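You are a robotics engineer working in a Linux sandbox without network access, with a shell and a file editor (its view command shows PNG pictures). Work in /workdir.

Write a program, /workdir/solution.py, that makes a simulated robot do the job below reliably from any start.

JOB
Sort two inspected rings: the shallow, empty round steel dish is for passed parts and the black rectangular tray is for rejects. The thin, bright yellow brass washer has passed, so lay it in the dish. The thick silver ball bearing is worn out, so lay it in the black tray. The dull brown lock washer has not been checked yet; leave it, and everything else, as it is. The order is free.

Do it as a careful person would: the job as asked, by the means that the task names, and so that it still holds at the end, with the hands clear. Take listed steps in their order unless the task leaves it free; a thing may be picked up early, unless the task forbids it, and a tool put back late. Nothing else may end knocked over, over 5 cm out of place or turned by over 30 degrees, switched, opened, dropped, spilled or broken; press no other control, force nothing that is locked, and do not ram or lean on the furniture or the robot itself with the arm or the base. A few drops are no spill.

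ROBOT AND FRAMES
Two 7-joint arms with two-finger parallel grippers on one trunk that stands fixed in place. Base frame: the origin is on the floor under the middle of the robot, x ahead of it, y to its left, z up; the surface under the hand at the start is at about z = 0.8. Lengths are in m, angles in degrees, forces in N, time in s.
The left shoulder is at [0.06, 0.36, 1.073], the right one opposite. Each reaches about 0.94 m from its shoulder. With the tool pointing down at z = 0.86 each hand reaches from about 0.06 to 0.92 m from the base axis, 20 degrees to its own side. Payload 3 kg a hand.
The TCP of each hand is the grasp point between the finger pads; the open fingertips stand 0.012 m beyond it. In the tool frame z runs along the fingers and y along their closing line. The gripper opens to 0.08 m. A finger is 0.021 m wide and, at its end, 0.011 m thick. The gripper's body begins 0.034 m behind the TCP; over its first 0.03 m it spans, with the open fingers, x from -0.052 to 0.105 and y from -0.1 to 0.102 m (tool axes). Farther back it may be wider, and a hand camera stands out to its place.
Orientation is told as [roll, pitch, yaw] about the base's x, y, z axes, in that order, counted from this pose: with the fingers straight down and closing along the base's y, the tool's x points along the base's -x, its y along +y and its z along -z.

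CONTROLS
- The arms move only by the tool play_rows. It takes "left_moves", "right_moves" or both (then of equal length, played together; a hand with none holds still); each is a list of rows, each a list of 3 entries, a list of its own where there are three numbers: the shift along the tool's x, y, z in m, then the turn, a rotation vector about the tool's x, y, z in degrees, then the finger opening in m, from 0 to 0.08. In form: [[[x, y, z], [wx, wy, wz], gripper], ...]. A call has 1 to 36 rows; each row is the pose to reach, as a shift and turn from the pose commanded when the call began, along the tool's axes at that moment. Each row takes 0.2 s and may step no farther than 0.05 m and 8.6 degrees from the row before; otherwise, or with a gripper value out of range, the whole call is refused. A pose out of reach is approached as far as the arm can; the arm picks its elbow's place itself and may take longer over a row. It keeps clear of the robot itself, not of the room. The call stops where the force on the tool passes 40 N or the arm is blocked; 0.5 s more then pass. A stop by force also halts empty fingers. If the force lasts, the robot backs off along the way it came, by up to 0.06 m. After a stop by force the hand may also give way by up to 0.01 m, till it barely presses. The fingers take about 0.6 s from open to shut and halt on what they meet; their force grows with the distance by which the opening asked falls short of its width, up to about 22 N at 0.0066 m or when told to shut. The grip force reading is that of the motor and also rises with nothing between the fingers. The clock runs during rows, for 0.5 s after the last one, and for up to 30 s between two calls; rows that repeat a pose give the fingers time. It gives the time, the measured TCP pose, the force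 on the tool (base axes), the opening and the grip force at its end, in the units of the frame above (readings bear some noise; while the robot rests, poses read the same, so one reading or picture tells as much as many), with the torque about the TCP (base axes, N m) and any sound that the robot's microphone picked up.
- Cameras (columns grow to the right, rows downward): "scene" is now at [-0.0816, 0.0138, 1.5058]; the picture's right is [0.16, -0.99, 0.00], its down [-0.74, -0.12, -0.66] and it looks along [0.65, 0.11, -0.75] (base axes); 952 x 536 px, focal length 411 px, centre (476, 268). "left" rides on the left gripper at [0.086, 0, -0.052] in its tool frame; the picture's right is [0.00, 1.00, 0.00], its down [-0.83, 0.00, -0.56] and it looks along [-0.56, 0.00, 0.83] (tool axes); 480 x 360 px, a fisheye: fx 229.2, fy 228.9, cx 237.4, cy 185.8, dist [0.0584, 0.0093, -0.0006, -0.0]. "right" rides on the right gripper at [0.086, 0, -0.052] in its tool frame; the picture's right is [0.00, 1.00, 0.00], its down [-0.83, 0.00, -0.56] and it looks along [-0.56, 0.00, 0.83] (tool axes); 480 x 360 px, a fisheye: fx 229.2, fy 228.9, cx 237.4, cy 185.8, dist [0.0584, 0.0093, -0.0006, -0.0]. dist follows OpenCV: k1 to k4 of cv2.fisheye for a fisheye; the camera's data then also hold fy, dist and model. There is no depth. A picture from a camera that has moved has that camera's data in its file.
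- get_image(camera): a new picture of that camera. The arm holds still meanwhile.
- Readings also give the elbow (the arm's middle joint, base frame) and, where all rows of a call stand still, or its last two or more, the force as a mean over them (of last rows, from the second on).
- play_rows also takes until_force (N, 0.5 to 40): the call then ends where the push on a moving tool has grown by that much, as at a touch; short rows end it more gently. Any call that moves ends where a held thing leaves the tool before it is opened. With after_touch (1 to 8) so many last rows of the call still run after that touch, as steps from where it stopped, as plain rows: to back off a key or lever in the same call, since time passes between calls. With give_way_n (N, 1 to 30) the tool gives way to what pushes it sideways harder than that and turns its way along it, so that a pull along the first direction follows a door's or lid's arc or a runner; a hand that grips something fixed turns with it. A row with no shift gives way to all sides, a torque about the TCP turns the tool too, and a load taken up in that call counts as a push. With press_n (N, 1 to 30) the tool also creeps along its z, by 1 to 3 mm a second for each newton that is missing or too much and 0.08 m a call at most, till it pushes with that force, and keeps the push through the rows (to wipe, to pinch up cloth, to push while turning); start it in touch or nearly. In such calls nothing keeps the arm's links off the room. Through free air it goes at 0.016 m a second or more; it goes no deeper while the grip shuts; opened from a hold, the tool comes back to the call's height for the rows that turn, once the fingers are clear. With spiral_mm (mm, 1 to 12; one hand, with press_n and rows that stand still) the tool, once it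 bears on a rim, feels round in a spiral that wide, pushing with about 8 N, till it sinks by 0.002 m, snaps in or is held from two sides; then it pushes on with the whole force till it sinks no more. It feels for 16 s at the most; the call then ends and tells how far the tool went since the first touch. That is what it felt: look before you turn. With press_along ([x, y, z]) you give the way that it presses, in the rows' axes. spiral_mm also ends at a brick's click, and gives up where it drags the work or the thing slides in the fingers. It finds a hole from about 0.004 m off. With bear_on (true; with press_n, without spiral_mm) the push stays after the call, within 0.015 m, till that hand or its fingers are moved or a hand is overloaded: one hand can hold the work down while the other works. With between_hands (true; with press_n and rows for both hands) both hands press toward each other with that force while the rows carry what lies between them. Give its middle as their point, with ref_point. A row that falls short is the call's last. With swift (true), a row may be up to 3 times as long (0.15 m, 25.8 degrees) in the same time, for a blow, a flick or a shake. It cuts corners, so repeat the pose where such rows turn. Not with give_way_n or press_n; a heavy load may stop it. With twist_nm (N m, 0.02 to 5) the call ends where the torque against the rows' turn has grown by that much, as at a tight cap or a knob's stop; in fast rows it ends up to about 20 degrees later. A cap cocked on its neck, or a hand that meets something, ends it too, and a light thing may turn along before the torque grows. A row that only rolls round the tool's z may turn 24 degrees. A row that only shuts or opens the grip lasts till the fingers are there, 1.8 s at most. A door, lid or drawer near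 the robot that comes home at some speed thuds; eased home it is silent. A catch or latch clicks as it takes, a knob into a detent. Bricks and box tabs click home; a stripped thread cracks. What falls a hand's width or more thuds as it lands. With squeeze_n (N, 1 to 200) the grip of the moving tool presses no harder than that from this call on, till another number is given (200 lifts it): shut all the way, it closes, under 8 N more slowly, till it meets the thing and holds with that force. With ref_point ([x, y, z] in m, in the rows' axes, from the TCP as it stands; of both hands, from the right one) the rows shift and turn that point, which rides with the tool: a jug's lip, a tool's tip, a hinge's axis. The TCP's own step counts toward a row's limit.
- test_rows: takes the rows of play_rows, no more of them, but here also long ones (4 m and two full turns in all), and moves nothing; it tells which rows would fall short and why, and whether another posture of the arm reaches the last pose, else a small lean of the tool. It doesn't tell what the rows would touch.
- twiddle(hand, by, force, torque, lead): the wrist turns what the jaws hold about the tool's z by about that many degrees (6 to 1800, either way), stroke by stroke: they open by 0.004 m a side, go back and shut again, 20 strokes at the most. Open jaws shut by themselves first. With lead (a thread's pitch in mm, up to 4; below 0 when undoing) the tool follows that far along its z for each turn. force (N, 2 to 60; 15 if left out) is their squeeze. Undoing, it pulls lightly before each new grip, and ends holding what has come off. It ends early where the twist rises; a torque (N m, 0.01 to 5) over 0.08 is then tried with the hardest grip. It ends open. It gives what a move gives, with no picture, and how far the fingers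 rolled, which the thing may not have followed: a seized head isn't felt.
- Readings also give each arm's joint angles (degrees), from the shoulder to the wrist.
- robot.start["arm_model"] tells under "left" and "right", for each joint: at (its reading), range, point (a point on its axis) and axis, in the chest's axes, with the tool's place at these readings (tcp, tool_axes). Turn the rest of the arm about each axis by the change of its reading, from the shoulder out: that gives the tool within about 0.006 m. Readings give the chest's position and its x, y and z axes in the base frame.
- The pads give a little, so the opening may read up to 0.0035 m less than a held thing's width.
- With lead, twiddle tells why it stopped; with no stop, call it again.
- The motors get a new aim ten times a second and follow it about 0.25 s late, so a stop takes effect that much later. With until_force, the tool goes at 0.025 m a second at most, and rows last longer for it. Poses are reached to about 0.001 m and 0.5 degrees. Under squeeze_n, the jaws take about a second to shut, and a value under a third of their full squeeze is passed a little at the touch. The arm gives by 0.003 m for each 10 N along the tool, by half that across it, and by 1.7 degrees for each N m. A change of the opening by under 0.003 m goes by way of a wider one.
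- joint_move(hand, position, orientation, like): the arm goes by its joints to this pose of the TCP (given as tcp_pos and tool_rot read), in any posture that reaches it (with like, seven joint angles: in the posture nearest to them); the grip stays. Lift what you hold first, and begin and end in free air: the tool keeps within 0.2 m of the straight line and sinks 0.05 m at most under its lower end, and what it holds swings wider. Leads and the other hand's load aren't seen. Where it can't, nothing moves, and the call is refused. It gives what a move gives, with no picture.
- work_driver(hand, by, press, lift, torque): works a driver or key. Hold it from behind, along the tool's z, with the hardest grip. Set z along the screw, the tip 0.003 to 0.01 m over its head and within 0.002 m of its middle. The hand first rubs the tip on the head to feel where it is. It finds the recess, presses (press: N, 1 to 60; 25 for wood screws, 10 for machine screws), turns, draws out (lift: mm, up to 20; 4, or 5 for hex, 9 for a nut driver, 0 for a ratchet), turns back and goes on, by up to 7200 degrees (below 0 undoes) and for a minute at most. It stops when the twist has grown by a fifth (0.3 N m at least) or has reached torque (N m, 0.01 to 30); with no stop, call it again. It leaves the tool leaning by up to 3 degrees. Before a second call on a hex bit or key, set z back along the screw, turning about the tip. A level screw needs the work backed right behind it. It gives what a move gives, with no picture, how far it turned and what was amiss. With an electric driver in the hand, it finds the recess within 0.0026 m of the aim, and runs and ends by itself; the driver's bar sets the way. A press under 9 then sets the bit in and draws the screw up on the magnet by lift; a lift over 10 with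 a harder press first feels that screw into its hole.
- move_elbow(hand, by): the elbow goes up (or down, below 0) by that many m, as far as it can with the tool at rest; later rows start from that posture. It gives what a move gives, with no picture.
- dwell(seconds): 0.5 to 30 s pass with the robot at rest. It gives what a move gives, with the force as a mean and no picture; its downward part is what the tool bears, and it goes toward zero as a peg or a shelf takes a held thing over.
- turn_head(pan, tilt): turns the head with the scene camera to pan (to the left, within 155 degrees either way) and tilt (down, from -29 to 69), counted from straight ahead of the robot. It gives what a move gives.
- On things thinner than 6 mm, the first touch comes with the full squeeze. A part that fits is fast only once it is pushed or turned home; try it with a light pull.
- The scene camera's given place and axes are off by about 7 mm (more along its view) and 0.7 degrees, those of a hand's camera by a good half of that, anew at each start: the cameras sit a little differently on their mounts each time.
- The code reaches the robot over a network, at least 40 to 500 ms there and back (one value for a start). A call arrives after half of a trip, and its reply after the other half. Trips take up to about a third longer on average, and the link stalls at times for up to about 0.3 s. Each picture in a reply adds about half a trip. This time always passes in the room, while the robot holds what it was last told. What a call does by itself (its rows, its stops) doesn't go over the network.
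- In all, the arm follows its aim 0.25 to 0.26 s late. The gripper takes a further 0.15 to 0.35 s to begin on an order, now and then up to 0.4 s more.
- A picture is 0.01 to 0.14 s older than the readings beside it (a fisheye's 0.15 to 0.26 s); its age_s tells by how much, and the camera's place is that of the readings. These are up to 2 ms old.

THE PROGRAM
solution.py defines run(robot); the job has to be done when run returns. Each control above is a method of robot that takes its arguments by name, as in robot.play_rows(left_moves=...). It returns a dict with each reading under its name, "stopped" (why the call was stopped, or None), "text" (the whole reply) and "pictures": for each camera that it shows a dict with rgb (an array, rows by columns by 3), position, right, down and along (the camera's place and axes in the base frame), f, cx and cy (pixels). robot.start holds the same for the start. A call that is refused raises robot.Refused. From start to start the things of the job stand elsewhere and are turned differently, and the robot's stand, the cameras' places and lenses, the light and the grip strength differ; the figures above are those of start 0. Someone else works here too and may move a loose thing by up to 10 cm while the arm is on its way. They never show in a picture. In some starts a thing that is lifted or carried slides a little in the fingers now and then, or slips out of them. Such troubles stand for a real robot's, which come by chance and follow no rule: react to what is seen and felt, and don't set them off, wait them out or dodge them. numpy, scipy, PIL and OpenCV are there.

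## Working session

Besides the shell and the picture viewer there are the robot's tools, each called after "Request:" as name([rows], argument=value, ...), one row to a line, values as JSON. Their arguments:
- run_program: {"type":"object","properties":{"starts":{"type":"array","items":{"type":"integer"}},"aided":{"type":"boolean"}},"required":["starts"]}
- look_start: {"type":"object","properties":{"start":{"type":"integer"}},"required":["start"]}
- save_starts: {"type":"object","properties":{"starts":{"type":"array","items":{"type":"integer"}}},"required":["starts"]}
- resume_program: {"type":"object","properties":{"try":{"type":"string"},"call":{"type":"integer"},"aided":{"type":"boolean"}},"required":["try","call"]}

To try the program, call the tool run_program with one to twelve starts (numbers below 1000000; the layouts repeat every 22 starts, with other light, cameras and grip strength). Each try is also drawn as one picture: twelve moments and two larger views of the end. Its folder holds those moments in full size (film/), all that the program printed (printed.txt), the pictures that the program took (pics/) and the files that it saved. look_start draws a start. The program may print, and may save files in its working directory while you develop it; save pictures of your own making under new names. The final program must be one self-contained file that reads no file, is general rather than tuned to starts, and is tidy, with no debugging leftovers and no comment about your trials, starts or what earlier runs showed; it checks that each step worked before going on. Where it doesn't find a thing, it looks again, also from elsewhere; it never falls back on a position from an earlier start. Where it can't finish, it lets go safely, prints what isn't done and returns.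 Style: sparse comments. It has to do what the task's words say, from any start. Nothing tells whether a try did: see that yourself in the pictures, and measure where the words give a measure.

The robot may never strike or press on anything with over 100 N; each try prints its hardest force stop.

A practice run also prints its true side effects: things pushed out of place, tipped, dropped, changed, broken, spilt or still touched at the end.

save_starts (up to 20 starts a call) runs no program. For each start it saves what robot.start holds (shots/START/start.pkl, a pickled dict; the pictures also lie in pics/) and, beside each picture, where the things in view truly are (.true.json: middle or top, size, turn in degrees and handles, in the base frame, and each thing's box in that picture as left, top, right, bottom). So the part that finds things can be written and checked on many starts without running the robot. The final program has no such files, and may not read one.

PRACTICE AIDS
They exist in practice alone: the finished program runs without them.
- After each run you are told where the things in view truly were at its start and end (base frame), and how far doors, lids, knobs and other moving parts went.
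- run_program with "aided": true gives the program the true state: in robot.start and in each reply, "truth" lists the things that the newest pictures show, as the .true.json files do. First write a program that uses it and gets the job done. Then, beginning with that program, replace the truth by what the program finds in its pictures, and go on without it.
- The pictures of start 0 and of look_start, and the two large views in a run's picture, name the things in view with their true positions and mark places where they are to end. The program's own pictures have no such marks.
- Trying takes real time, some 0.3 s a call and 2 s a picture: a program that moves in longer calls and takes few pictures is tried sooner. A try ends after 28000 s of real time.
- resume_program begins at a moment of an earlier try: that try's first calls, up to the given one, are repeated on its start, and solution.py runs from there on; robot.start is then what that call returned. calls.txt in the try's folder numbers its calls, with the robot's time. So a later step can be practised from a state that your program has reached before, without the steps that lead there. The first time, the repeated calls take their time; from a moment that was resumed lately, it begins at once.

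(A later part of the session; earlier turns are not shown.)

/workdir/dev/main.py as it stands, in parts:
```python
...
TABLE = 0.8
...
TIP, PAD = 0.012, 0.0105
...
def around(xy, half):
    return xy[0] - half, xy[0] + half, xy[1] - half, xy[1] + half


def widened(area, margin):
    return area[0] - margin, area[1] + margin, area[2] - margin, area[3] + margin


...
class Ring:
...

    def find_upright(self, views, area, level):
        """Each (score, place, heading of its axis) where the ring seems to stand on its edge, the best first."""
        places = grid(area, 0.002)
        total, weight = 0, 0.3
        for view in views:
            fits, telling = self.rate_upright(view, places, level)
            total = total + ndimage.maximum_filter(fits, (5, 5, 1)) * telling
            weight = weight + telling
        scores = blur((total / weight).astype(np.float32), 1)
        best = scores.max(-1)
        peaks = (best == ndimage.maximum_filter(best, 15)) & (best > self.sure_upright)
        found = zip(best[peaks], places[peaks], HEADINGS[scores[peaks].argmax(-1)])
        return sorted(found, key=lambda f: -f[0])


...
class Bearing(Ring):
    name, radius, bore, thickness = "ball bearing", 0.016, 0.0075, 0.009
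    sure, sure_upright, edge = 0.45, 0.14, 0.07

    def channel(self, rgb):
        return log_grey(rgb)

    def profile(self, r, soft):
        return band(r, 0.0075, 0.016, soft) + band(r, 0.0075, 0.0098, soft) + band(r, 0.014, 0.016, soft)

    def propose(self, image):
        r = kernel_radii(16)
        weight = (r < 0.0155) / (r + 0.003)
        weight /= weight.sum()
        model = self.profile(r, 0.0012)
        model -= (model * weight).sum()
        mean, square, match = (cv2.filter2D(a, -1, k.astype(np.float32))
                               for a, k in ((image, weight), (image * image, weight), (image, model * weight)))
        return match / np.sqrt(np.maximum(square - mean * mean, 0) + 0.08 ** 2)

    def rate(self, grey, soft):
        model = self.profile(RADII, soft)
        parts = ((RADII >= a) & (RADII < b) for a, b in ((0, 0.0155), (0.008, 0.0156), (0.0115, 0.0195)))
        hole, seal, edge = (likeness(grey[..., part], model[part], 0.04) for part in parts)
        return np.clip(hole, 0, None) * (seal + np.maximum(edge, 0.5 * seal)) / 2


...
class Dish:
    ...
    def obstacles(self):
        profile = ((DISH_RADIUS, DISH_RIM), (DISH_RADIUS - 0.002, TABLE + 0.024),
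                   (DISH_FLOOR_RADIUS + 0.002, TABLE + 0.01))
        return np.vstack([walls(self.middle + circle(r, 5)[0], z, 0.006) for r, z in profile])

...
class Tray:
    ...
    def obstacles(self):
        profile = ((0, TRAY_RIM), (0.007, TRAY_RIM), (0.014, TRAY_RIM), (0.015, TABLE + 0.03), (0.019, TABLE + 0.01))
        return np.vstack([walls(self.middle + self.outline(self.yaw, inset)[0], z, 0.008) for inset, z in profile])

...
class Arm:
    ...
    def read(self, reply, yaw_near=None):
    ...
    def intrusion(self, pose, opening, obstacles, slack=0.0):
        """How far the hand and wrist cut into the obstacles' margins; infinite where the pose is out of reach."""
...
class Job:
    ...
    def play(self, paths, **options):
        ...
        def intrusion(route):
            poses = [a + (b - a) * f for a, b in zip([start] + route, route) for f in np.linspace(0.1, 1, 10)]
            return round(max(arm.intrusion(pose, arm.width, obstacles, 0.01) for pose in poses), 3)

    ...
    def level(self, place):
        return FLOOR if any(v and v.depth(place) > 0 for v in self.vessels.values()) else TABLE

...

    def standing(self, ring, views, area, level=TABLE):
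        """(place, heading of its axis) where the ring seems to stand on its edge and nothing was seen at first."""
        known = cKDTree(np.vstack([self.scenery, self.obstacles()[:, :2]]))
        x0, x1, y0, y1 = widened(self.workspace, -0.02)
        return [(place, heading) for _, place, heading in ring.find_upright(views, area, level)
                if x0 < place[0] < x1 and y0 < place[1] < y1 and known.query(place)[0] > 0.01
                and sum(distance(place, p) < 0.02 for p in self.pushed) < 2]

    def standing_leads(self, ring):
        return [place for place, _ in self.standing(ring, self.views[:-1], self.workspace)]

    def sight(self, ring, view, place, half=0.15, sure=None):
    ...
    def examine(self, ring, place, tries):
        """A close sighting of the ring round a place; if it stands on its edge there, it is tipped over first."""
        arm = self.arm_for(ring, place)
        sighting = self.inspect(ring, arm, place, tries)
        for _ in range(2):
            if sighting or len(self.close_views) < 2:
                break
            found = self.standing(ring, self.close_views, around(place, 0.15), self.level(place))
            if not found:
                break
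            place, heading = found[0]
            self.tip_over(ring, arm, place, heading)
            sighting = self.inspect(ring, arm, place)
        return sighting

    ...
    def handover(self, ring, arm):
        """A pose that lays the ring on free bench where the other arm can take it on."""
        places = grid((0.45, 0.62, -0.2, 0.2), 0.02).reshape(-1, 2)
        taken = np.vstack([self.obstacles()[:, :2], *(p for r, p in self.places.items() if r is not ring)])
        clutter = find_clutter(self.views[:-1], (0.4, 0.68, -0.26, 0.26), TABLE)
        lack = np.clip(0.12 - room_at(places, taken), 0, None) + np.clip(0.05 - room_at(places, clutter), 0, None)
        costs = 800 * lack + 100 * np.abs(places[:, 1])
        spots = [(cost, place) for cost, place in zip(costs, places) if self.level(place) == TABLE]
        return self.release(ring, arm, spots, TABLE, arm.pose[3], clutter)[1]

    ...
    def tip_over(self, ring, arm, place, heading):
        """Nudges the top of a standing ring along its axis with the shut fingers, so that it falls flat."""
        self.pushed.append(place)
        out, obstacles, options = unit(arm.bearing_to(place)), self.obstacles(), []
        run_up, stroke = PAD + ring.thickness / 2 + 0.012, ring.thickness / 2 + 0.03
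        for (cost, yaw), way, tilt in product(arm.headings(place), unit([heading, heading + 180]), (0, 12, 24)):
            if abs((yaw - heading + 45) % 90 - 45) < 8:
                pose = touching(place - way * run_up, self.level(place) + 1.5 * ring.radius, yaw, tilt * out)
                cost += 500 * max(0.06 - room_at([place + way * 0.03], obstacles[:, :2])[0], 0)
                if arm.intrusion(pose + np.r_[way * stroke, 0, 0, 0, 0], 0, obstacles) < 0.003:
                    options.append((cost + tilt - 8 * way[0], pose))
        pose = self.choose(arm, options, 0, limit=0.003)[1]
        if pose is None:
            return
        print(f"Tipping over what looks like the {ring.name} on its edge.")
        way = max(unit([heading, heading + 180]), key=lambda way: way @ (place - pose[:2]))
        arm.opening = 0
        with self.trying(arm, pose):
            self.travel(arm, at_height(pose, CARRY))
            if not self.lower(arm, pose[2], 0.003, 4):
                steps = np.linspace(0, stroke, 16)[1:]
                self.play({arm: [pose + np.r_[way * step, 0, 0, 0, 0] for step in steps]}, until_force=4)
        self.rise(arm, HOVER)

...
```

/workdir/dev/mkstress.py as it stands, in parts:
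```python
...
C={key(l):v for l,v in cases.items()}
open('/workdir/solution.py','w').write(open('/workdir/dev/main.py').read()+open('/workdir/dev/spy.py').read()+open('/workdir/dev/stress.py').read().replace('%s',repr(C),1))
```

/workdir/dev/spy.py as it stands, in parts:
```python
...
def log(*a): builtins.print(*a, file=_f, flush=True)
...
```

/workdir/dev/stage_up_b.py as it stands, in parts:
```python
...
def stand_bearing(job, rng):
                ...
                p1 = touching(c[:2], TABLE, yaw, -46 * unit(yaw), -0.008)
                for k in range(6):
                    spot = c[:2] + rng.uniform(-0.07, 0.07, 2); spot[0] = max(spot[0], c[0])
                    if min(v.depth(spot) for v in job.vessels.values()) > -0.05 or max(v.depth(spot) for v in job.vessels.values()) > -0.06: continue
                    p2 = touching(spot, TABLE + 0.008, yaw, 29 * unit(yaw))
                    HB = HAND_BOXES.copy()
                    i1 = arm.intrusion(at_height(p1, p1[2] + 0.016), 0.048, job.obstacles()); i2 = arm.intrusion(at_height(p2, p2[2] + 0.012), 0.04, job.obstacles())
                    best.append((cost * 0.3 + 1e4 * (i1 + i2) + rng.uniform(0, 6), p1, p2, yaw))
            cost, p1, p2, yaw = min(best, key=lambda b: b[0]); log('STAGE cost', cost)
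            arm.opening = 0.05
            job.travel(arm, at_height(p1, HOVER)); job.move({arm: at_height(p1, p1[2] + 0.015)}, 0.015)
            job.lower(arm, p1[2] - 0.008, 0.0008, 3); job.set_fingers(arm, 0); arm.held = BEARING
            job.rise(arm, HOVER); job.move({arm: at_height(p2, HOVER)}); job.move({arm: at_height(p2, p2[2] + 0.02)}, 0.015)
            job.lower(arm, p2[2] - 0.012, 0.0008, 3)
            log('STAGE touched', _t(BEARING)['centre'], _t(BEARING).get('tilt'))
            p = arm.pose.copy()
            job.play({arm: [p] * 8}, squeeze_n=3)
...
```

```bash
cd /workdir && grep -v -E "^   > (grasp|release)" runs/022_start227/out.txt | cut -c1-250 | head -150
```

```text
  1 t2.0 left 6  [0.6038, 0.2533, 1.0897] [0.0, 0.0, 0.0] w 0.0798 [-0.1, -0.9, -0.4] 
  1 t2.0 right 6  [0.5948, -0.28, 1.1316] [0.0, 0.0, 0.0] w 0.0803 [0.6, 0.0, -0.3] 
  2 t4.7 left 9  [0.6006, 0.17, 1.0898] [0.0, 0.0, 0.0] w 0.0798 [-0.1, 0.0, 0.1] 
  2 t4.7 right 9  [0.6003, -0.1696, 1.0899] [0.0, 0.0, 0.0] w 0.0803 [0.2, 0.4, -0.1] 
  3 pic left 0
  4 pic right 1
  5 t9.9 left 13  [0.3393, 0.1687, 1.0903] [0.0, 0.0, 0.0] w 0.0798 [0.6, 0.1, 0.1] 
  5 t9.9 right 13  [0.3395, -0.1703, 1.0901] [0.0, 0.0, 0.0] w 0.0803 [0.2, -0.2, -0.5] 
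  6 pic left 2
  7 pic right 3
  8 t15.7 left 18  [0.2998, 0.6013, 1.0906] [-0.2, 0.2, 29.9] w 0.0798 [-0.2, -0.6, 0.0] 
  8 t15.7 right 18  [0.2997, -0.6001, 1.0902] [-0.1, 0.0, -29.9] w 0.0803 [0.0, -0.7, 0.1] 
  10 pic scene 4
   > survey [array([ 0.764, -0.146]), array([0.629, 0.22 ])] 7.1s
STAGE over
   > leads [array([ 0.3734, -0.0214]), array([0.4724, 0.5146])] 1.7s
  11 t30.5 right 14  [0.4065, -0.3199, 1.0053] [0.0, 0.1, 15.8] w 0.0803 [0.8, -0.4, 0.6] 
  12 t34.2 right 14  [0.3727, -0.0213, 0.9202] [-0.2, 0.0, 62.5] w 0.0803 [0.2, -0.5, 0.0] 
  13 pic right 5
   > sight ('brass washer', array([ 0.38  , -0.0218]), array([0. , 3.2])) 0.2s
  14 t39.1 right 14  [0.3802, -0.0219, 0.9201] [0.2, 0.0, 1.7] w 0.0803 [0.3, -0.1, 0.0] 
  15 pic right 6
   > sight ('brass washer', array([ 0.3836, -0.0232]), array([3.6, 1.8])) 0.2s
   > calibrate (2, 'CALERR', array([ 0.6, -0.5]), array([-2.2, -2.6, -0.4])) 0.0s
   > recheck ('black tray', array([0.629, 0.22 ]), False) 0.8s
   > neighbours ([], 45) 0.6s
  16 t45.3 right 14  [0.3803, -0.0252, 0.8901] [0.2, 0.1, 61.0] w 0.0355 [0.7, 0.5, 0.4] 
  17 t48.8 right 13 uf [0.3801, -0.0257, 0.8417] [0.2, 0.1, 61.0] w 0.0355 [-0.7, -0.1, 0.3] 
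  18 pic right 7
   > sight ('brass washer', array([ 0.381 , -0.0251]), array([ 1. , -0.1])) 0.0s
   > calibrate (3, 'CALERR', array([ 0.6, -0.5]), array([-2.2, -2.8,  0.7])) 0.0s
  19 t51.6 right 6  [0.3811, -0.0258, 0.8417] [-0.2, -0.1, 61.0] w 0.0355 [-0.1, 0.0, -0.3] 
  20 t53.7 right 6 uf [0.3807, -0.0251, 0.8263] [-0.2, 0.0, 61.5] w 0.0355 [-0.9, 0.4, -0.3] 
  21 t55.8 right 6  [0.381, -0.0251, 0.8243] [-0.2, -0.1, 61.0] w 0.0355 [-0.5, 0.3, 0.7] 
  22 t63.5 right 36 uf [0.381, -0.0258, 0.8121] [-0.2, -0.1, 61.0] w 0.0355 [0.2, -0.2, 0.2] stopped in row 34 (right hand): the force on the tool changed by as much as was asked; the comm
  23 t67.3 right 4  [0.3809, -0.0258, 0.8121] [-0.2, -0.1, 61.0] w 0.0182 [0.4, 0.1, -0.1] 
  24 t69.0 right 4  [0.3809, -0.0258, 0.8121] [-0.2, -0.1, 61.0] w 0.0174 [-0.1, 0.4, 0.2] 
  25 t71.7 right 9  [0.3815, -0.0259, 0.8893] [-0.2, -0.1, 61.0] w 0.0174 [-0.1, 0.6, 0.2] 
      TRUE brass washer [0.381, -0.025, 0.801] -> [0.382, -0.025, 0.878] tilt 0
  26 t77.3 right 24  [0.7599, -0.1446, 0.8891] [0.0, 0.0, 32.1] w 0.0 [0.6, -0.8, 0.2] stopped in row 23 (right hand): the held thing left the tool; the commanded pose is now the mea
      TRUE brass washer [0.382, -0.025, 0.878] -> [0.76, -0.148, 0.805] tilt 0
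## Trying again: the brass washer slipped out of the fingers.
  27 t79.6 right 7  [0.7597, -0.1448, 0.9198] [0.0, -0.1, 32.1] w 0.0799 [0.5, 0.0, 0.0] 
  28 t81.8 right 6  [0.7597, -0.1448, 0.9197] [0.0, 0.0, 32.1] w 0.0799 [0.1, 0.1, 1.1] 
  29 pic right 8
   > sight ('brass washer', array([ 0.7603, -0.1482]), array([ 0.3, -0.2])) 0.2s
   > recheck ('steel dish', array([ 0.762, -0.148]), False) 0.1s
   > leads [array([0.713, 0.009]), array([0.7336, 0.0046]), array([ 0.7366, -0.153 ])] 2.5s
  30 t88.7 right 10  [0.7123, 0.0094, 0.9206] [-0.1, 0.0, 44.4] w 0.0799 [0.4, 0.3, 0.3] 
  31 pic right 9
   > sight ('ball bearing', array([0.735, 0.005]), array([1., 0.])) 0.3s
  32 pic right 10
STAGE bearing [0.734 0.005 0.804] 0
STAGE cost 318.1407118928145
  33 t96.2 right 23  [0.7324, 0.0072, 0.9203] [0.0, 45.9, 118.7] w 0.0499 [-0.3, -0.2, 0.4] 
  34 t99.3 right 11  [0.7356, 0.0099, 0.8436] [-3.1, 43.3, 117.2] w 0.0499 [-6.1, -8.6, 22.6] 
  35 t100.9 right 6  [0.7378, 0.0119, 0.844] [-4.0, 42.8, 116.6] w 0.0499 [0.6, -0.3, 1.6] stopped in row 4 (right hand): the force on the tool passed its limit at 44 N (the readings are
      TRUE drain tray_top [0.641, 0.219, 0.804] -> [0.639, 0.225, 0.804] tilt None
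      TRUE rusty nut [0.771, 0.17, 0.81] -> [0.77, 0.176, 0.81] tilt 0
      TRUE front sprocket [0.687, 0.176, 0.807] -> [0.685, 0.182, 0.807] tilt 0
      TRUE drain tray [0.641, 0.219, 0.825] -> [0.639, 0.225, 0.825] tilt 0
STAGE setback the arm met something on its way
  36 t103.7 right 9  [0.7371, 0.0123, 0.9197] [-3.0, 43.7, 117.0] w 0.0499 [-0.9, 0.5, 0.0] 
  37 pic right 11
STAGE bearing [0.734 0.005 0.804] 0
STAGE cost 319.5130412011619
  38 t107.1 right 6  [0.7327, 0.0081, 0.92] [-0.2, 46.1, 118.5] w 0.0499 [0.2, -1.0, -0.4] 
  39 t110.2 right 11  [0.7355, 0.0106, 0.8415] [-5.0, 44.2, 114.8] w 0.0499 [-4.1, -4.4, 18.6] 
  40 t112.3 right 6  [0.7367, 0.0125, 0.8418] [-4.7, 44.6, 114.9] w 0.0499 [-6.1, -9.2, 35.2] 
  41 t115.5 right 11  [0.7319, 0.0082, 0.8977] [10.7, 48.4, 126.5] w 0.0499 [-0.2, -0.7, -0.1] 
      TRUE drain tray_top [0.641, 0.227, 0.804] -> [0.638, 0.225, 0.804] tilt None
      TRUE rusty nut [0.773, 0.18, 0.81] -> [0.769, 0.176, 0.81] tilt 0
      TRUE front sprocket [0.687, 0.185, 0.807] -> [0.684, 0.182, 0.807] tilt 0
      TRUE drain tray [0.641, 0.227, 0.825] -> [0.638, 0.225, 0.825] tilt 0
  42 t117.8 right 7  [0.7331, 0.008, 0.9212] [0.2, 46.3, 118.7] w 0.0499 [0.9, 0.4, 0.4] 
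STAGE setback the arm fell short of a pose
  43 pic right 12
STAGE bearing [0.734 0.005 0.804] 0
STAGE cost 322.76924018609714
  44 t121.0 right 6  [0.7318, 0.0079, 0.92] [-0.7, 46.1, 118.0] w 0.0499 [-0.6, 0.7, 0.3] 
  45 t124.2 right 11  [0.7354, 0.0106, 0.841] [-5.1, 44.0, 115.1] w 0.0499 [-5.4, -5.4, 19.1] 
  46 t126.4 right 6  [0.7363, 0.012, 0.8423] [-4.3, 44.6, 115.4] w 0.0499 [-5.1, -7.2, 35.5] 
  47 t129.5 right 11  [0.7302, 0.0085, 0.8986] [9.6, 48.5, 125.4] w 0.0499 [0.4, 0.5, -0.4] 
      TRUE rusty nut [0.772, 0.179, 0.81] -> [0.77, 0.176, 0.81] tilt 0
  48 t131.9 right 7  [0.7323, 0.0075, 0.9197] [-0.3, 46.5, 118.4] w 0.0499 [0.4, 0.0, -0.6] 
STAGE setback the arm fell short of a pose
  49 pic right 13
STAGE bearing [0.734 0.005 0.804] 0
STAGE cost 266.8163089605538
  50 t135.2 right 6  [0.7323, 0.0074, 0.9197] [-0.6, 46.1, 118.1] w 0.0499 [0.2, -0.7, -0.3] 
  51 t138.3 right 11  [0.7355, 0.0111, 0.8417] [-4.6, 44.2, 115.1] w 0.0499 [-6.2, -5.9, 19.2] 
  52 t140.5 right 6  [0.7357, 0.0114, 0.8416] [-4.7, 44.2, 115.1] w 0.0499 [-6.5, -6.9, 36.0] 
  53 t143.7 right 11  [0.7318, 0.0084, 0.8989] [9.7, 49.0, 125.7] w 0.0499 [-0.6, 0.1, -0.1] 
      TRUE rusty nut [0.772, 0.179, 0.81] -> [0.77, 0.176, 0.81] tilt 0
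  54 t146.0 right 7  [0.7325, 0.0078, 0.9195] [0.1, 46.0, 118.5] w 0.0499 [-0.2, 0.1, -1.1] 
STAGE setback the arm fell short of a pose
STAGE over
  55 t151.9 right 23  [0.7352, 0.0046, 0.9196] [-0.2, -0.4, 43.4] w 0.0799 [0.2, 0.1, -0.5] 
  56 pic right 14
   > sight ('ball bearing', array([0.7346, 0.005 ]), array([0.6, 0. ])) 0.3s
   > recheck ('black tray', array([0.629, 0.22 ]), False) 0.9s
  57 t157.9 right 14  [0.7338, 0.0051, 0.9209] [0.2, 0.1, -16.7] w 0.0799 [0.9, -0.4, 0.8] 
  58 pic right 15
   > sight ('ball bearing', array([0.7346, 0.004 ]), array([ 0.6, -1. ])) 0.3s
   > calibrate (2, 'CALERR', array([-0.2, -0.5]), array([-1.9, -3.6,  0.6])) 0.0s
   > recheck ('steel dish', array([ 0.76, -0.15]), False) 0.1s
   > recheck ('black tray', array([0.629, 0.22 ]), False) 0.9s
   > neighbours ([], 408) 0.6s
  59 t166.2 right 23  [0.734, 0.0042, 0.8893] [-0.1, 0.0, 103.4] w 0.0479 [0.1, 0.4, 0.0] 
  60 t169.5 right 12 uf [0.7344, 0.0045, 0.8426] [-0.1, 0.0, 103.4] w 0.0479 [0.0, 0.5, 1.6] 
  61 pic right 16
   > sight ('ball bearing', array([0.7352, 0.0035]), array([ 1.2, -1.5])) 0.1s
   > calibrate (3, 'CALERR', array([ 0.3, -0.2]), array([-1.7, -2.9, -1. ])) 0.0s
  62 t172.3 right 6  [0.7344, 0.0045, 0.8428] [-0.1, 0.0, 103.4] w 0.0479 [0.4, -1.4, 0.0] 
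  63 t174.4 right 6 uf [0.7338, 0.0046, 0.8254] [-0.1, 0.0, 103.4] w 0.0479 [-0.8, 0.8, 0.6] 
  64 t176.6 right 6  [0.7346, 0.0047, 0.8235] [0.4, -0.1, 103.4] w 0.0479 [-0.3, 0.6, 0.3] 
  65 t184.0 right 36 uf [0.7347, 0.0045, 0.8121] [0.4, -0.1, 103.4] w 0.0479 [-1.1, -0.3, -0.6] stopped in row 32 (right hand): the force on the tool changed by as much as was asked; the comm
  66 t186.9 right 4  [0.7348, 0.0045, 0.812] [0.4, -0.1, 103.4] w 0.0313 [0.0, -0.4, -0.4] 
  67 t188.7 right 4  [0.7348, 0.0045, 0.812] [0.4, -0.1, 103.4] w 0.0303 [-0.7, -0.1, 0.0] 
  68 t191.4 right 9  [0.7343, 0.0048, 0.8906] [0.4, -0.1, 103.4] w 0.0303 [0.2, 0.6, -0.7] 
      TRUE worn ball bearing [0.734, 0.005, 0.805] -> [0.734, 0.005, 0.883] tilt 0
  69 t195.8 right 16  [0.5988, 0.2042, 0.8889] [-0.2, 0.3, 61.6] w 0.0303 [0.2, -0.5, -0.4] 
      TRUE worn ball bearing [0.734, 0.005, 0.883] -> [0.599, 0.205, 0.881] tilt 1
  70 pic right 17
   > recheck ('black tray', array([0.638, 0.226]), False) 0.9s
  71 t199.9 right 6  [0.5931, 0.21, 0.8902] [0.0, -0.2, 61.6] w 0.0303 [0.1, 0.1, -0.6] 
      TRUE worn ball bearing [0.599, 0.204, 0.881] -> [0.593, 0.211, 0.882] tilt 0
  72 t205.0 right 21 uf [0.5932, 0.2101, 0.8278] [0.0, -0.2, 61.6] w 0.0303 [0.3, -0.3, -0.4] 
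      TRUE worn ball bearing [0.593, 0.211, 0.882] -> [0.594, 0.211, 0.82] tilt 0
  73 t212.6 right 36 uf [0.5931, 0.21, 0.8163] [0.1, -0.1, 61.6] w 0.0303 [0.2, 0.2, 1.1] stopped in row 34 (right hand): the force on the tool changed by as much as was asked; the comm
      TRUE worn ball bearing [0.594, 0.211, 0.82] -> [0.593, 0.211, 0.809] tilt 0
  74 t214.8 right 6  [0.5931, 0.21, 0.8174] [0.0, -0.2, 61.6] w 0.0303 [0.9, 0.7, -0.3] 
  75 t216.9 right 4  [0.5931, 0.2101, 0.8176] [0.0, -0.2, 62.1] w 0.0421 [0.5, -0.5, -0.7] 
  76 t220.1 right 11  [0.593, 0.2104, 0.9201] [0.0, -0.2, 62.1] w 0.0421 [-0.4, -0.2, 0.5] 
  77 t222.7 right 6  [0.5931, 0.2093, 0.9199] [0.0, -0.2, 61.6] w 0.0801 [0.0, 0.4, -0.3] 
  78 pic right 18
   > sight ('ball bearing', array([0.5941, 0.2104]), array([1.1, 0.4])) 0.3s
   > recheck ('black tray', array([0.638, 0.226]), False) 0.9s
  79 t231.0 right 27  [0.3369, -0.501, 1.0718] [-0.1, 0.3, -18.5] w 0.0801 [-0.5, -0.3, -1.0] 
  80 t233.8 right 9  [0.2992, -0.5995, 1.0901] [0.1, -0.5, -30.5] w 0.0801 [-0.2, 0.4, 0.4] 
  81 t235.9 left 6  [0.3002, 0.6014, 1.0907] [-0.2, 0.2, 29.9] w 0.0798 [0.5, 1.0, 0.4] 
  81 t235.9 right 6  [0.2993, -0.5994, 1.0901] [0.1, -0.5, -30.4] w 0.0801 [-0.1, 0.6, 0.7] 
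  82 t241.3 left 22  [0.6999, 0.2006, 1.0902] [0.1, 0.1, 0.1] w 0.0798 [0.2, 0.1, 0.6] 
  82 t241.3 right 22  [0.6988, -0.1981, 1.0882] [-0.1, 0.1, -0.1] w 0.0801 [0.2, 0.8, 0.0] 
  83 pic left 19
  84 pic right 20
  85 t245.8 left 11  [0.5005, 0.1994, 1.0897] [-0.1, -0.2, -30.3] w 0.0798 [0.0, 0.1, -0.8] 
  85 t245.8 right 11  [0.5, -0.2014, 1.0906] [0.2, 0.1, 30.2] w 0.0801 [-0.2, -0.9, -0.3] 
  86 pic left 21
  87 pic right 22
```

```bash
cd /workdir && for d in runs/020_* runs/021_* runs/022_start218 runs/022_start214; do echo "== $d"; grep -E "STAGE (over|forget|washer|bearing)|upright|> standing|##" $d/out.txt | cut -c1-200 | sed -e 's/array//g' -e 's/np.int64//g' | awk '!/STAGE over/' | head -24; done; ls dev
```

```text
== runs/020_start221
STAGE washer 21 [0.547, -0.051, 0.801] 0
STAGE bearing [ 0.465 -0.085  0.804] 0
STAGE bearing [ 0.465 -0.072  0.804] 0
STAGE bearing [0.51  0.002 0.816] 90
   > upright ball bearing [(0.26, ([0.5137, 0.0021]), 120), (0.24, ([0.6317, 0.1421]), 90), (0.19, ([0.6257, 0.2101]), 105)]
   > standing [(([0.5137, 0.0021]), (120))] 1.2s
## Tipping over what looks like the ball bearing on its edge.
## Done: the brass washer lies in the steel dish and the ball bearing in the black tray.
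== runs/020_start229
STAGE washer 21 [0.484, -0.039, 0.808] 129
STAGE bearing [ 0.646 -0.102  0.804] 0
STAGE bearing [ 0.644 -0.104  0.804] 0
STAGE bearing [ 0.633 -0.161  0.804] 0
STAGE bearing [ 0.63  -0.129  0.804] 0
STAGE forget
   > upright ball bearing [(0.25, ([0.692, 0.278]), 30), (0.17, ([0.774, 0.33 ]), 90), (0.17, ([0.802, 0.332]), 90)]
   > standing [] 0.9s
## Done: the brass washer lies in the steel dish and the ball bearing in the black tray.
== runs/021_start214
STAGE washer 29 [0.447, -0.042, 0.801] 0
STAGE forget
   > upright brass washer []
   > standing [] 0.2s
STAGE bearing [ 0.503 -0.06   0.804] 0
STAGE bearing [ 0.502 -0.09   0.816] 90
STAGE forget
   > upright ball bearing [(0.29, ([0.3783, 0.178 ]), 0), (0.29, ([0.3783, 0.158 ]), 0), (0.22, ([0.3903, 0.26  ]), 0), (0.22, ([0.3863, 0.306 ]), 0)]
   > standing [] 0.8s
   > upright ball bearing []
   > standing [] 1.0s
   > upright ball bearing [(0.25, ([0.6184, 0.095 ]), 90), (0.17, ([0.5524, 0.149 ]), 0), (0.17, ([0.5524, 0.173 ]), 0), (0.15, ([0.5864, 0.185 ]), 15)]
   > standing [(([0.5524, 0.149 ]), (0)), (([0.5524, 0.173 ]), (0)), (([0.5864, 0.185 ]), (15))] 1.1s
## Tipping over what looks like the ball bearing on its edge.
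   > upright ball bearing [(0.25, ([0.6344, 0.167 ]), 90)]
   > standing [] 0.9s
   > upright ball bearing [(0.21, ([0.7856, 0.208 ]), 135), (0.17, ([0.6536, 0.1   ]), 90), (0.17, ([0.8716, 0.168 ]), 30), (0.16, ([0.7596, 0.098 ]), 90)]
   > standing [] 1.0s
   > upright ball bearing [(0.31, ([ 0.388, -0.17 ]), 0), (0.31, ([0.808, 0.406]), 165), (0.31, ([ 0.384, -0.034]), 0), (0.29, ([0.71 , 0.154]), 75)]
   > standing [(([0.346, 0.142]), (15)), (([ 0.348, -0.204]), (150)), (([ 0.504, -0.092]), (105))] 3.6s
   > upright ball bearing [(0.28, ([0.292, 0.292]), 165)]
   > standing [(([0.292, 0.292]), (165))] 0.5s
   > upright ball bearing [(0.17, ([ 0.492, -0.094]), 105), (0.17, ([ 0.354, -0.344]), 0), (0.16, ([ 0.49 , -0.128]), 75)]
   > standing [(([ 0.492, -0.094]), (105)), (([ 0.354, -0.344]), (0)), (([ 0.49 , -0.128]), (75))] 0.5s
== runs/021_start218
STAGE washer 29 [0.419, -0.24, 0.801] 180
STAGE bearing [ 0.415 -0.041  0.804] 0
STAGE bearing [ 0.463 -0.091  0.816] 90
STAGE forget
   > upright ball bearing [(0.15, ([0.53 , 0.256]), 30), (0.15, ([0.42, 0.2 ]), 0)]
   > standing [] 1.0s
   > upright ball bearing [(0.16, ([0.506 , 0.5814]), 0), (0.16, ([0.508 , 0.5654]), 0), (0.15, ([0.51  , 0.5434]), 0)]
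   > standing [(([0.506 , 0.5814]), (0)), (([0.508 , 0.5654]), (0)), (([0.51  , 0.5434]), (0))] 0.6s
## Tipping over what looks like the ball bearing on its edge.
   > upright ball bearing []
   > standing [] 0.9s
   > upright ball bearing [(0.38, ([0.29 , 0.362]), 0), (0.36, ([0.404, 0.264]), 0), (0.36, ([0.412, 0.174]), 0), (0.36, ([0.408, 0.22 ]), 0)]
   > standing [(([0.25 , 0.108]), (135)), (([ 0.854, -0.336]), (60)), (([ 0.252, -0.106]), (45))] 5.3s
   > upright ball bearing [(0.18, ([0.26 , 0.228]), 0), (0.18, ([0.284, 0.232]), 0), (0.17, ([0.212, 0.028]), 45), (0.16, ([ 0.172, -0.014]), 165)]
   > standing [(([0.26 , 0.228]), (0)), (([0.212, 0.028]), (45)), (([0.204, 0.252]), (165))] 0.6s
## Tipping over what looks like the ball bearing on its edge.
   > upright ball bearing [(0.21, ([0.282, 0.376]), 0), (0.2, ([0.386, 0.098]), 75), (0.18, ([0.112, 0.238]), 75), (0.17, ([0.216, 0.356]), 0)]
   > standing [(([0.386, 0.098]), (75)), (([0.112, 0.238]), (75)), (([0.216, 0.356]), (0))] 0.8s
## Tipping over what looks like the ball bearing on its edge.
   > upright ball bearing [(0.18, ([ 0.26 , -0.256]), 0)]
   > standing [(([ 0.26 , -0.256]), (0))] 0.5s
## Tipping over what looks like the ball bearing on its edge.
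   > upright ball bearing [(0.24, ([ 0.11, -0.39]), 135), (0.18, ([ 0.124, -0.246]), 105), (0.17, ([ 0.142, -0.34 ]), 150), (0.16, ([ 0.126, -0.356]), 150)]
   > standing [(([ 0.11, -0.39]), (135)), (([ 0.124, -0.246]), (105)), (([ 0.142, -0.34 ]), (150))] 0.7s
== runs/021_start222
STAGE washer 29 [0.712, -0.047, 0.801] 0
STAGE bearing [ 0.622 -0.058  0.804] 0
STAGE bearing [ 0.634 -0.031  0.816] 90
   > upright ball bearing [(0.3, ([ 0.6315, -0.0299]), 75), (0.14, ([ 0.6675, -0.1959]), 60)]
   > standing [(([ 0.6315, -0.0299]), (75))] 1.0s
## Tipping over what looks like the ball bearing on its edge.
## Done: the brass washer lies in the steel dish and the ball bearing in the black tray.
== runs/021_start224
STAGE washer 29 [0.47, -0.091, 0.801] 0
STAGE bearing [ 0.516 -0.064  0.804] 0
STAGE bearing [ 0.505 -0.106  0.816] 90
   > upright ball bearing [(0.22, ([ 0.3241, -0.0254]), 105), (0.22, ([ 0.5001, -0.1114]), 105), (0.19, ([ 0.3881, -0.0294]), 0)]
   > standing [(([ 0.3241, -0.0254]), (105)), (([ 0.5001, -0.1114]), (105))] 0.7s
## Tipping over what looks like the ball bearing on its edge.
   > upright ball bearing []
   > standing [] 0.6s
   > upright ball bearing []
   > standing [] 1.4s
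   > upright ball bearing [(0.23, ([ 0.7404, -0.2176]), 0)]
   > standing [] 1.0s
   > upright ball bearing [(0.19, ([ 0.9806, -0.323 ]), 60), (0.17, ([ 0.9486, -0.313 ]), 60), (0.17, ([ 0.9246, -0.307 ]), 75), (0.16, ([ 0.7686, -0.361 ]), 15)]
   > standing [(([ 0.9806, -0.323 ]), (60)), (([ 0.9486, -0.313 ]), (60)), (([ 0.9246, -0.307 ]), (75))] 1.4s
   > upright ball bearing [(0.38, ([ 0.386, -0.24 ]), 0), (0.36, ([ 0.386, -0.128]), 0), (0.36, ([ 0.386, -0.144]), 0), (0.35, ([0.386, 0.15 ]), 0)]
   > standing [(([ 0.392, -0.336]), (0)), (([ 0.392, -0.356]), (0)), (([0.27 , 0.258]), (165))] 5.0s
   > upright ball bearing [(0.2, ([ 0.38 , -0.312]), 0), (0.2, ([ 0.38 , -0.346]), 0), (0.19, ([ 0.378, -0.4  ]), 0), (0.19, ([ 0.374, -0.256]), 0)]
   > standing [(([ 0.522, -0.252]), (90)), (([ 0.508, -0.486]), (30))] 0.4s
## Tipping over what looks like the ball bearing on its edge.
   > upright ball bearing [(0.22, ([ 0.502, -0.106]), 105), (0.22, ([ 0.672, -0.134]), 105), (0.17, ([ 0.378, -0.154]), 75)]
   > standing [(([ 0.502, -0.106]), (105))] 0.6s
## Tipping over what looks like the ball bearing on its edge.
## Done: the brass washer lies in the steel dish and the ball bearing in the black tray.
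== runs/021_start225
STAGE washer 29 [0.59, -0.321, 0.801] 180
STAGE bearing [ 0.615 -0.227  0.804] 0
STAGE bearing [ 0.617 -0.219  0.816] 90
   > upright ball bearing [(0.28, ([ 0.6182, -0.2171]), 30)]
   > standing [(([ 0.6182, -0.2171]), (30))] 1.2s
## Tipping over what looks like the ball bearing on its edge.
## Done: the brass washer lies in the steel dish and the ball bearing in the black tray.
== runs/022_start218
STAGE bearing [ 0.415 -0.041  0.804] 0
STAGE bearing [ 0.463 -0.091  0.816] 90
STAGE forget
   > upright ball bearing [(0.15, ([0.5334, 0.254 ]), 15), (0.15, ([0.4194, 0.214 ]), 0)]
   > standing [] 1.1s
   > upright ball bearing [(0.36, ([0.409, 0.172]), 0), (0.35, ([0.409, 0.22 ]), 0), (0.35, ([0.403, 0.24 ]), 0), (0.34, ([0.289, 0.382]), 0)]
   > standing [(([ 0.465, -0.088]), (120))] 5.2s
   > upright ball bearing [(0.22, ([ 0.463, -0.092]), 135)]
   > standing [(([ 0.463, -0.092]), (135))] 0.5s
## Tipping over what looks like the ball bearing on its edge.
## Done: the brass washer lies in the steel dish and the ball bearing in the black tray.
== runs/022_start214
STAGE bearing [ 0.501 -0.06   0.804] 0
STAGE bearing [ 0.501 -0.093  0.816] 90
STAGE forget
   > upright ball bearing [(0.24, ([0.3874, 0.318 ]), 0), (0.24, ([0.3854, 0.278 ]), 0), (0.23, ([0.3874, 0.348 ]), 0), (0.22, ([0.3794, 0.182 ]), 0)]
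   > standing [] 0.9s
   > upright ball bearing []
   > standing [] 1.0s
   > upright ball bearing [(0.21, ([ 0.7886, -0.1102]), 0), (0.18, ([ 0.8146, -0.0562]), 135), (0.15, ([ 0.7986, -0.1602]), 30)]
   > standing [] 1.0s
   > upright ball bearing [(0.4, ([ 0.387, -0.24 ]), 0), (0.36, ([ 0.387, -0.146]), 0), (0.35, ([0.385, 0.174]), 0), (0.35, ([ 0.387, -0.172]), 0)]
   > standing [(([ 0.503, -0.084]), (105))] 3.5s
   > upright ball bearing [(0.27, ([ 0.499, -0.094]), 105), (0.18, ([ 0.391, -0.054]), 0), (0.17, ([ 0.391, -0.096]), 0), (0.16, ([0.383, 0.004]), 0)]
   > standing [(([ 0.499, -0.094]), (105))] 0.4s
## Tipping over what looks like the ball bearing on its edge.
## Done: the brass washer lies in the steel dish and the ball bearing in the black tray.
bear.pkl
collect.py
common.py
crops.py
endview.py
ev1.py
ev2.py
ev3.py
ev4.pkl
ev4.py
exp_close.py
exp_close2.py
exp_sum.py
geo.py
h.png
lib0.py
m0.png
m1.png
m2.png
m3.png
m4.png
m5.png
main.py
main_v1.py
main_v2.py
mkstress.py
post.py
probe.py
see.py
slide.py
spy.py
stage_up.py
stage_up_b.py
stress.py
t_edge.py
t_up.py
t_up2.py
t_up3.py
```

```bash
cd /workdir && cp dev/main.py dev/main_v3.py && python - <<'EOF'
p='dev/main.py'; s=open(p).read()
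def rep(a,b):
    global s
    assert s.count(a)==1,(s.count(a),a)
    s=s.replace(a,b)
rep('''    def find_upright(self, views, area, level):
        """Each (score''','''    def find_upright(self, views, area, level, sure):
        """Each (score''')
rep("& (best > self.sure_upright)","& (best > sure)")
rep("sure, sure_upright, edge = 0.45, 0.14, 0.07","sure, sure_upright, edge = 0.45, 0.19, 0.07")
rep('''    def standing(self, ring, views, area, level=TABLE):
        """(place, heading of its axis) where the ring seems to stand on its edge and nothing was seen at first."""
        known = cKDTree(np.vstack([self.scenery, self.obstacles()[:, :2]]))
        x0, x1, y0, y1 = widened(self.workspace, -0.02)
        return [(place, heading) for _, place, heading in ring.find_upright(views, area, level)
''','''    def occupied(self, ring):
        """Places taken by the vessels, the furniture and the other ring."""
        return np.vstack([self.obstacles()[:, :2], *(p for r, p in self.places.items() if r is not ring)])

    def standing(self, ring, views, area, level, sure):
        """(place, heading of its axis) where the ring seems to stand on its edge and nothing was seen at first."""
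        known = cKDTree(np.vstack([self.scenery, self.occupied(ring)]))
        x0, x1, y0, y1 = widened(self.workspace, -0.02)
        return [(place, heading) for _, place, heading in ring.find_upright(views, area, level, sure)
''')
rep('''        return [place for place, _ in self.standing(ring, self.views[:-1], self.workspace)]
''','''        found = self.standing(ring, self.views[:-1], self.workspace, TABLE, 0.75 * ring.sure_upright)
        return [place for place, _ in found]
''')
rep("around(place, 0.15), self.level(place))\n            if not found","around(place, 0.15), self.level(place), ring.sure_upright)\n            if not found")
rep('''        taken = np.vstack([self.obstacles()[:, :2], *(p for r, p in self.places.items() if r is not ring)])
''','''        taken = self.occupied(ring)
''')
rep('''        run_up, stroke = PAD + ring.thickness / 2 + 0.012, ring.thickness / 2 + 0.03
''','''        run_up, steps = PAD + ring.thickness / 2 + 0.012, np.linspace(0, ring.thickness / 2 + 0.03, 16)[1:]

        def stroke(pose, way):
            return [pose + np.r_[way * step, 0, 0, 0, 0] for step in steps]

''')
rep('''                if arm.intrusion(pose + np.r_[way * stroke, 0, 0, 0, 0], 0, obstacles) < 0.003:
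''','''                if all(arm.intrusion(p, 0, obstacles) < 0.003 for p in stroke(pose, way)[2::3]):
''')
rep('''                steps = np.linspace(0, stroke, 16)[1:]
                self.play({arm: [pose + np.r_[way * step, 0, 0, 0, 0] for step in steps]}, until_force=4)
''','''                self.play({arm: stroke(pose, way)}, until_force=4)
''')
open(p,'w').write(s)
EOF
awk 'length>120' dev/main.py; python -m pyflakes dev/main.py 2>/dev/null; python - <<'EOF'
import re
s=open('/workdir/dev/stage_up_b.py').read()
s=s.replace("cost, p1, p2, yaw = min(best, key=lambda b: b[0]); log('STAGE cost', cost)","cost, p1, p2, yaw = min(best, key=lambda b: b[0]) if best else (1e9,0,0,0); log('STAGE cost', cost)\n            if cost > 100: return")
open('/workdir/dev/stage_up_b.py','w').write(s)
EOF
cat dev/main.py dev/spy.py dev/stage_up_b.py > solution.py && python -c "import ast;ast.parse(open('solution.py').read())" && echo ok; grep -n "def tip_over" -A32 dev/main.py
```

```text
ok
1045:    def tip_over(self, ring, arm, place, heading):
1046-        """Nudges the top of a standing ring along its axis with the shut fingers, so that it falls flat."""
1047-        self.pushed.append(place)
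1048-        out, obstacles, options = unit(arm.bearing_to(place)), self.obstacles(), []
1049-        run_up, steps = PAD + ring.thickness / 2 + 0.012, np.linspace(0, ring.thickness / 2 + 0.03, 16)[1:]
1050-
1051-        def stroke(pose, way):
1052-            return [pose + np.r_[way * step, 0, 0, 0, 0] for step in steps]
1053-
1054-        for (cost, yaw), way, tilt in product(arm.headings(place), unit([heading, heading + 180]), (0, 12, 24)):
1055-            if abs((yaw - heading + 45) % 90 - 45) < 8:
1056-                pose = touching(place - way * run_up, self.level(place) + 1.5 * ring.radius, yaw, tilt * out)
1057-                cost += 500 * max(0.06 - room_at([place + way * 0.03], obstacles[:, :2])[0], 0)
1058-                if all(arm.intrusion(p, 0, obstacles) < 0.003 for p in stroke(pose, way)[2::3]):
1059-                    options.append((cost + tilt - 8 * way[0], pose))
1060-        pose = self.choose(arm, options, 0, limit=0.003)[1]
1061-        if pose is None:
1062-            return
1063-        print(f"Tipping over what looks like the {ring.name} on its edge.")
1064-        way = max(unit([heading, heading + 180]), key=lambda way: way @ (place - pose[:2]))
1065-        arm.opening = 0
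1066-        with self.trying(arm, pose):
1067-            self.travel(arm, at_height(pose, CARRY))
1068-            if not self.lower(arm, pose[2], 0.003, 4):
1069-                self.play({arm: stroke(pose, way)}, until_force=4)
1070-        self.rise(arm, HOVER)
1071-
1072-    def lay(self, arm, pose):
1073-        """Lowers the held ring till it touches, and lets go."""
1074-        ring = arm.held
1075-        self.travel(arm, at_height(pose, CARRY))
1076-        touched = self.lower(arm, pose[2] + 0.012, 0.003, 5) or self.touch_down(arm, pose[2])
1077-        if not touched or arm.pose[2] > pose[2] + ring.radius + 0.002:
```

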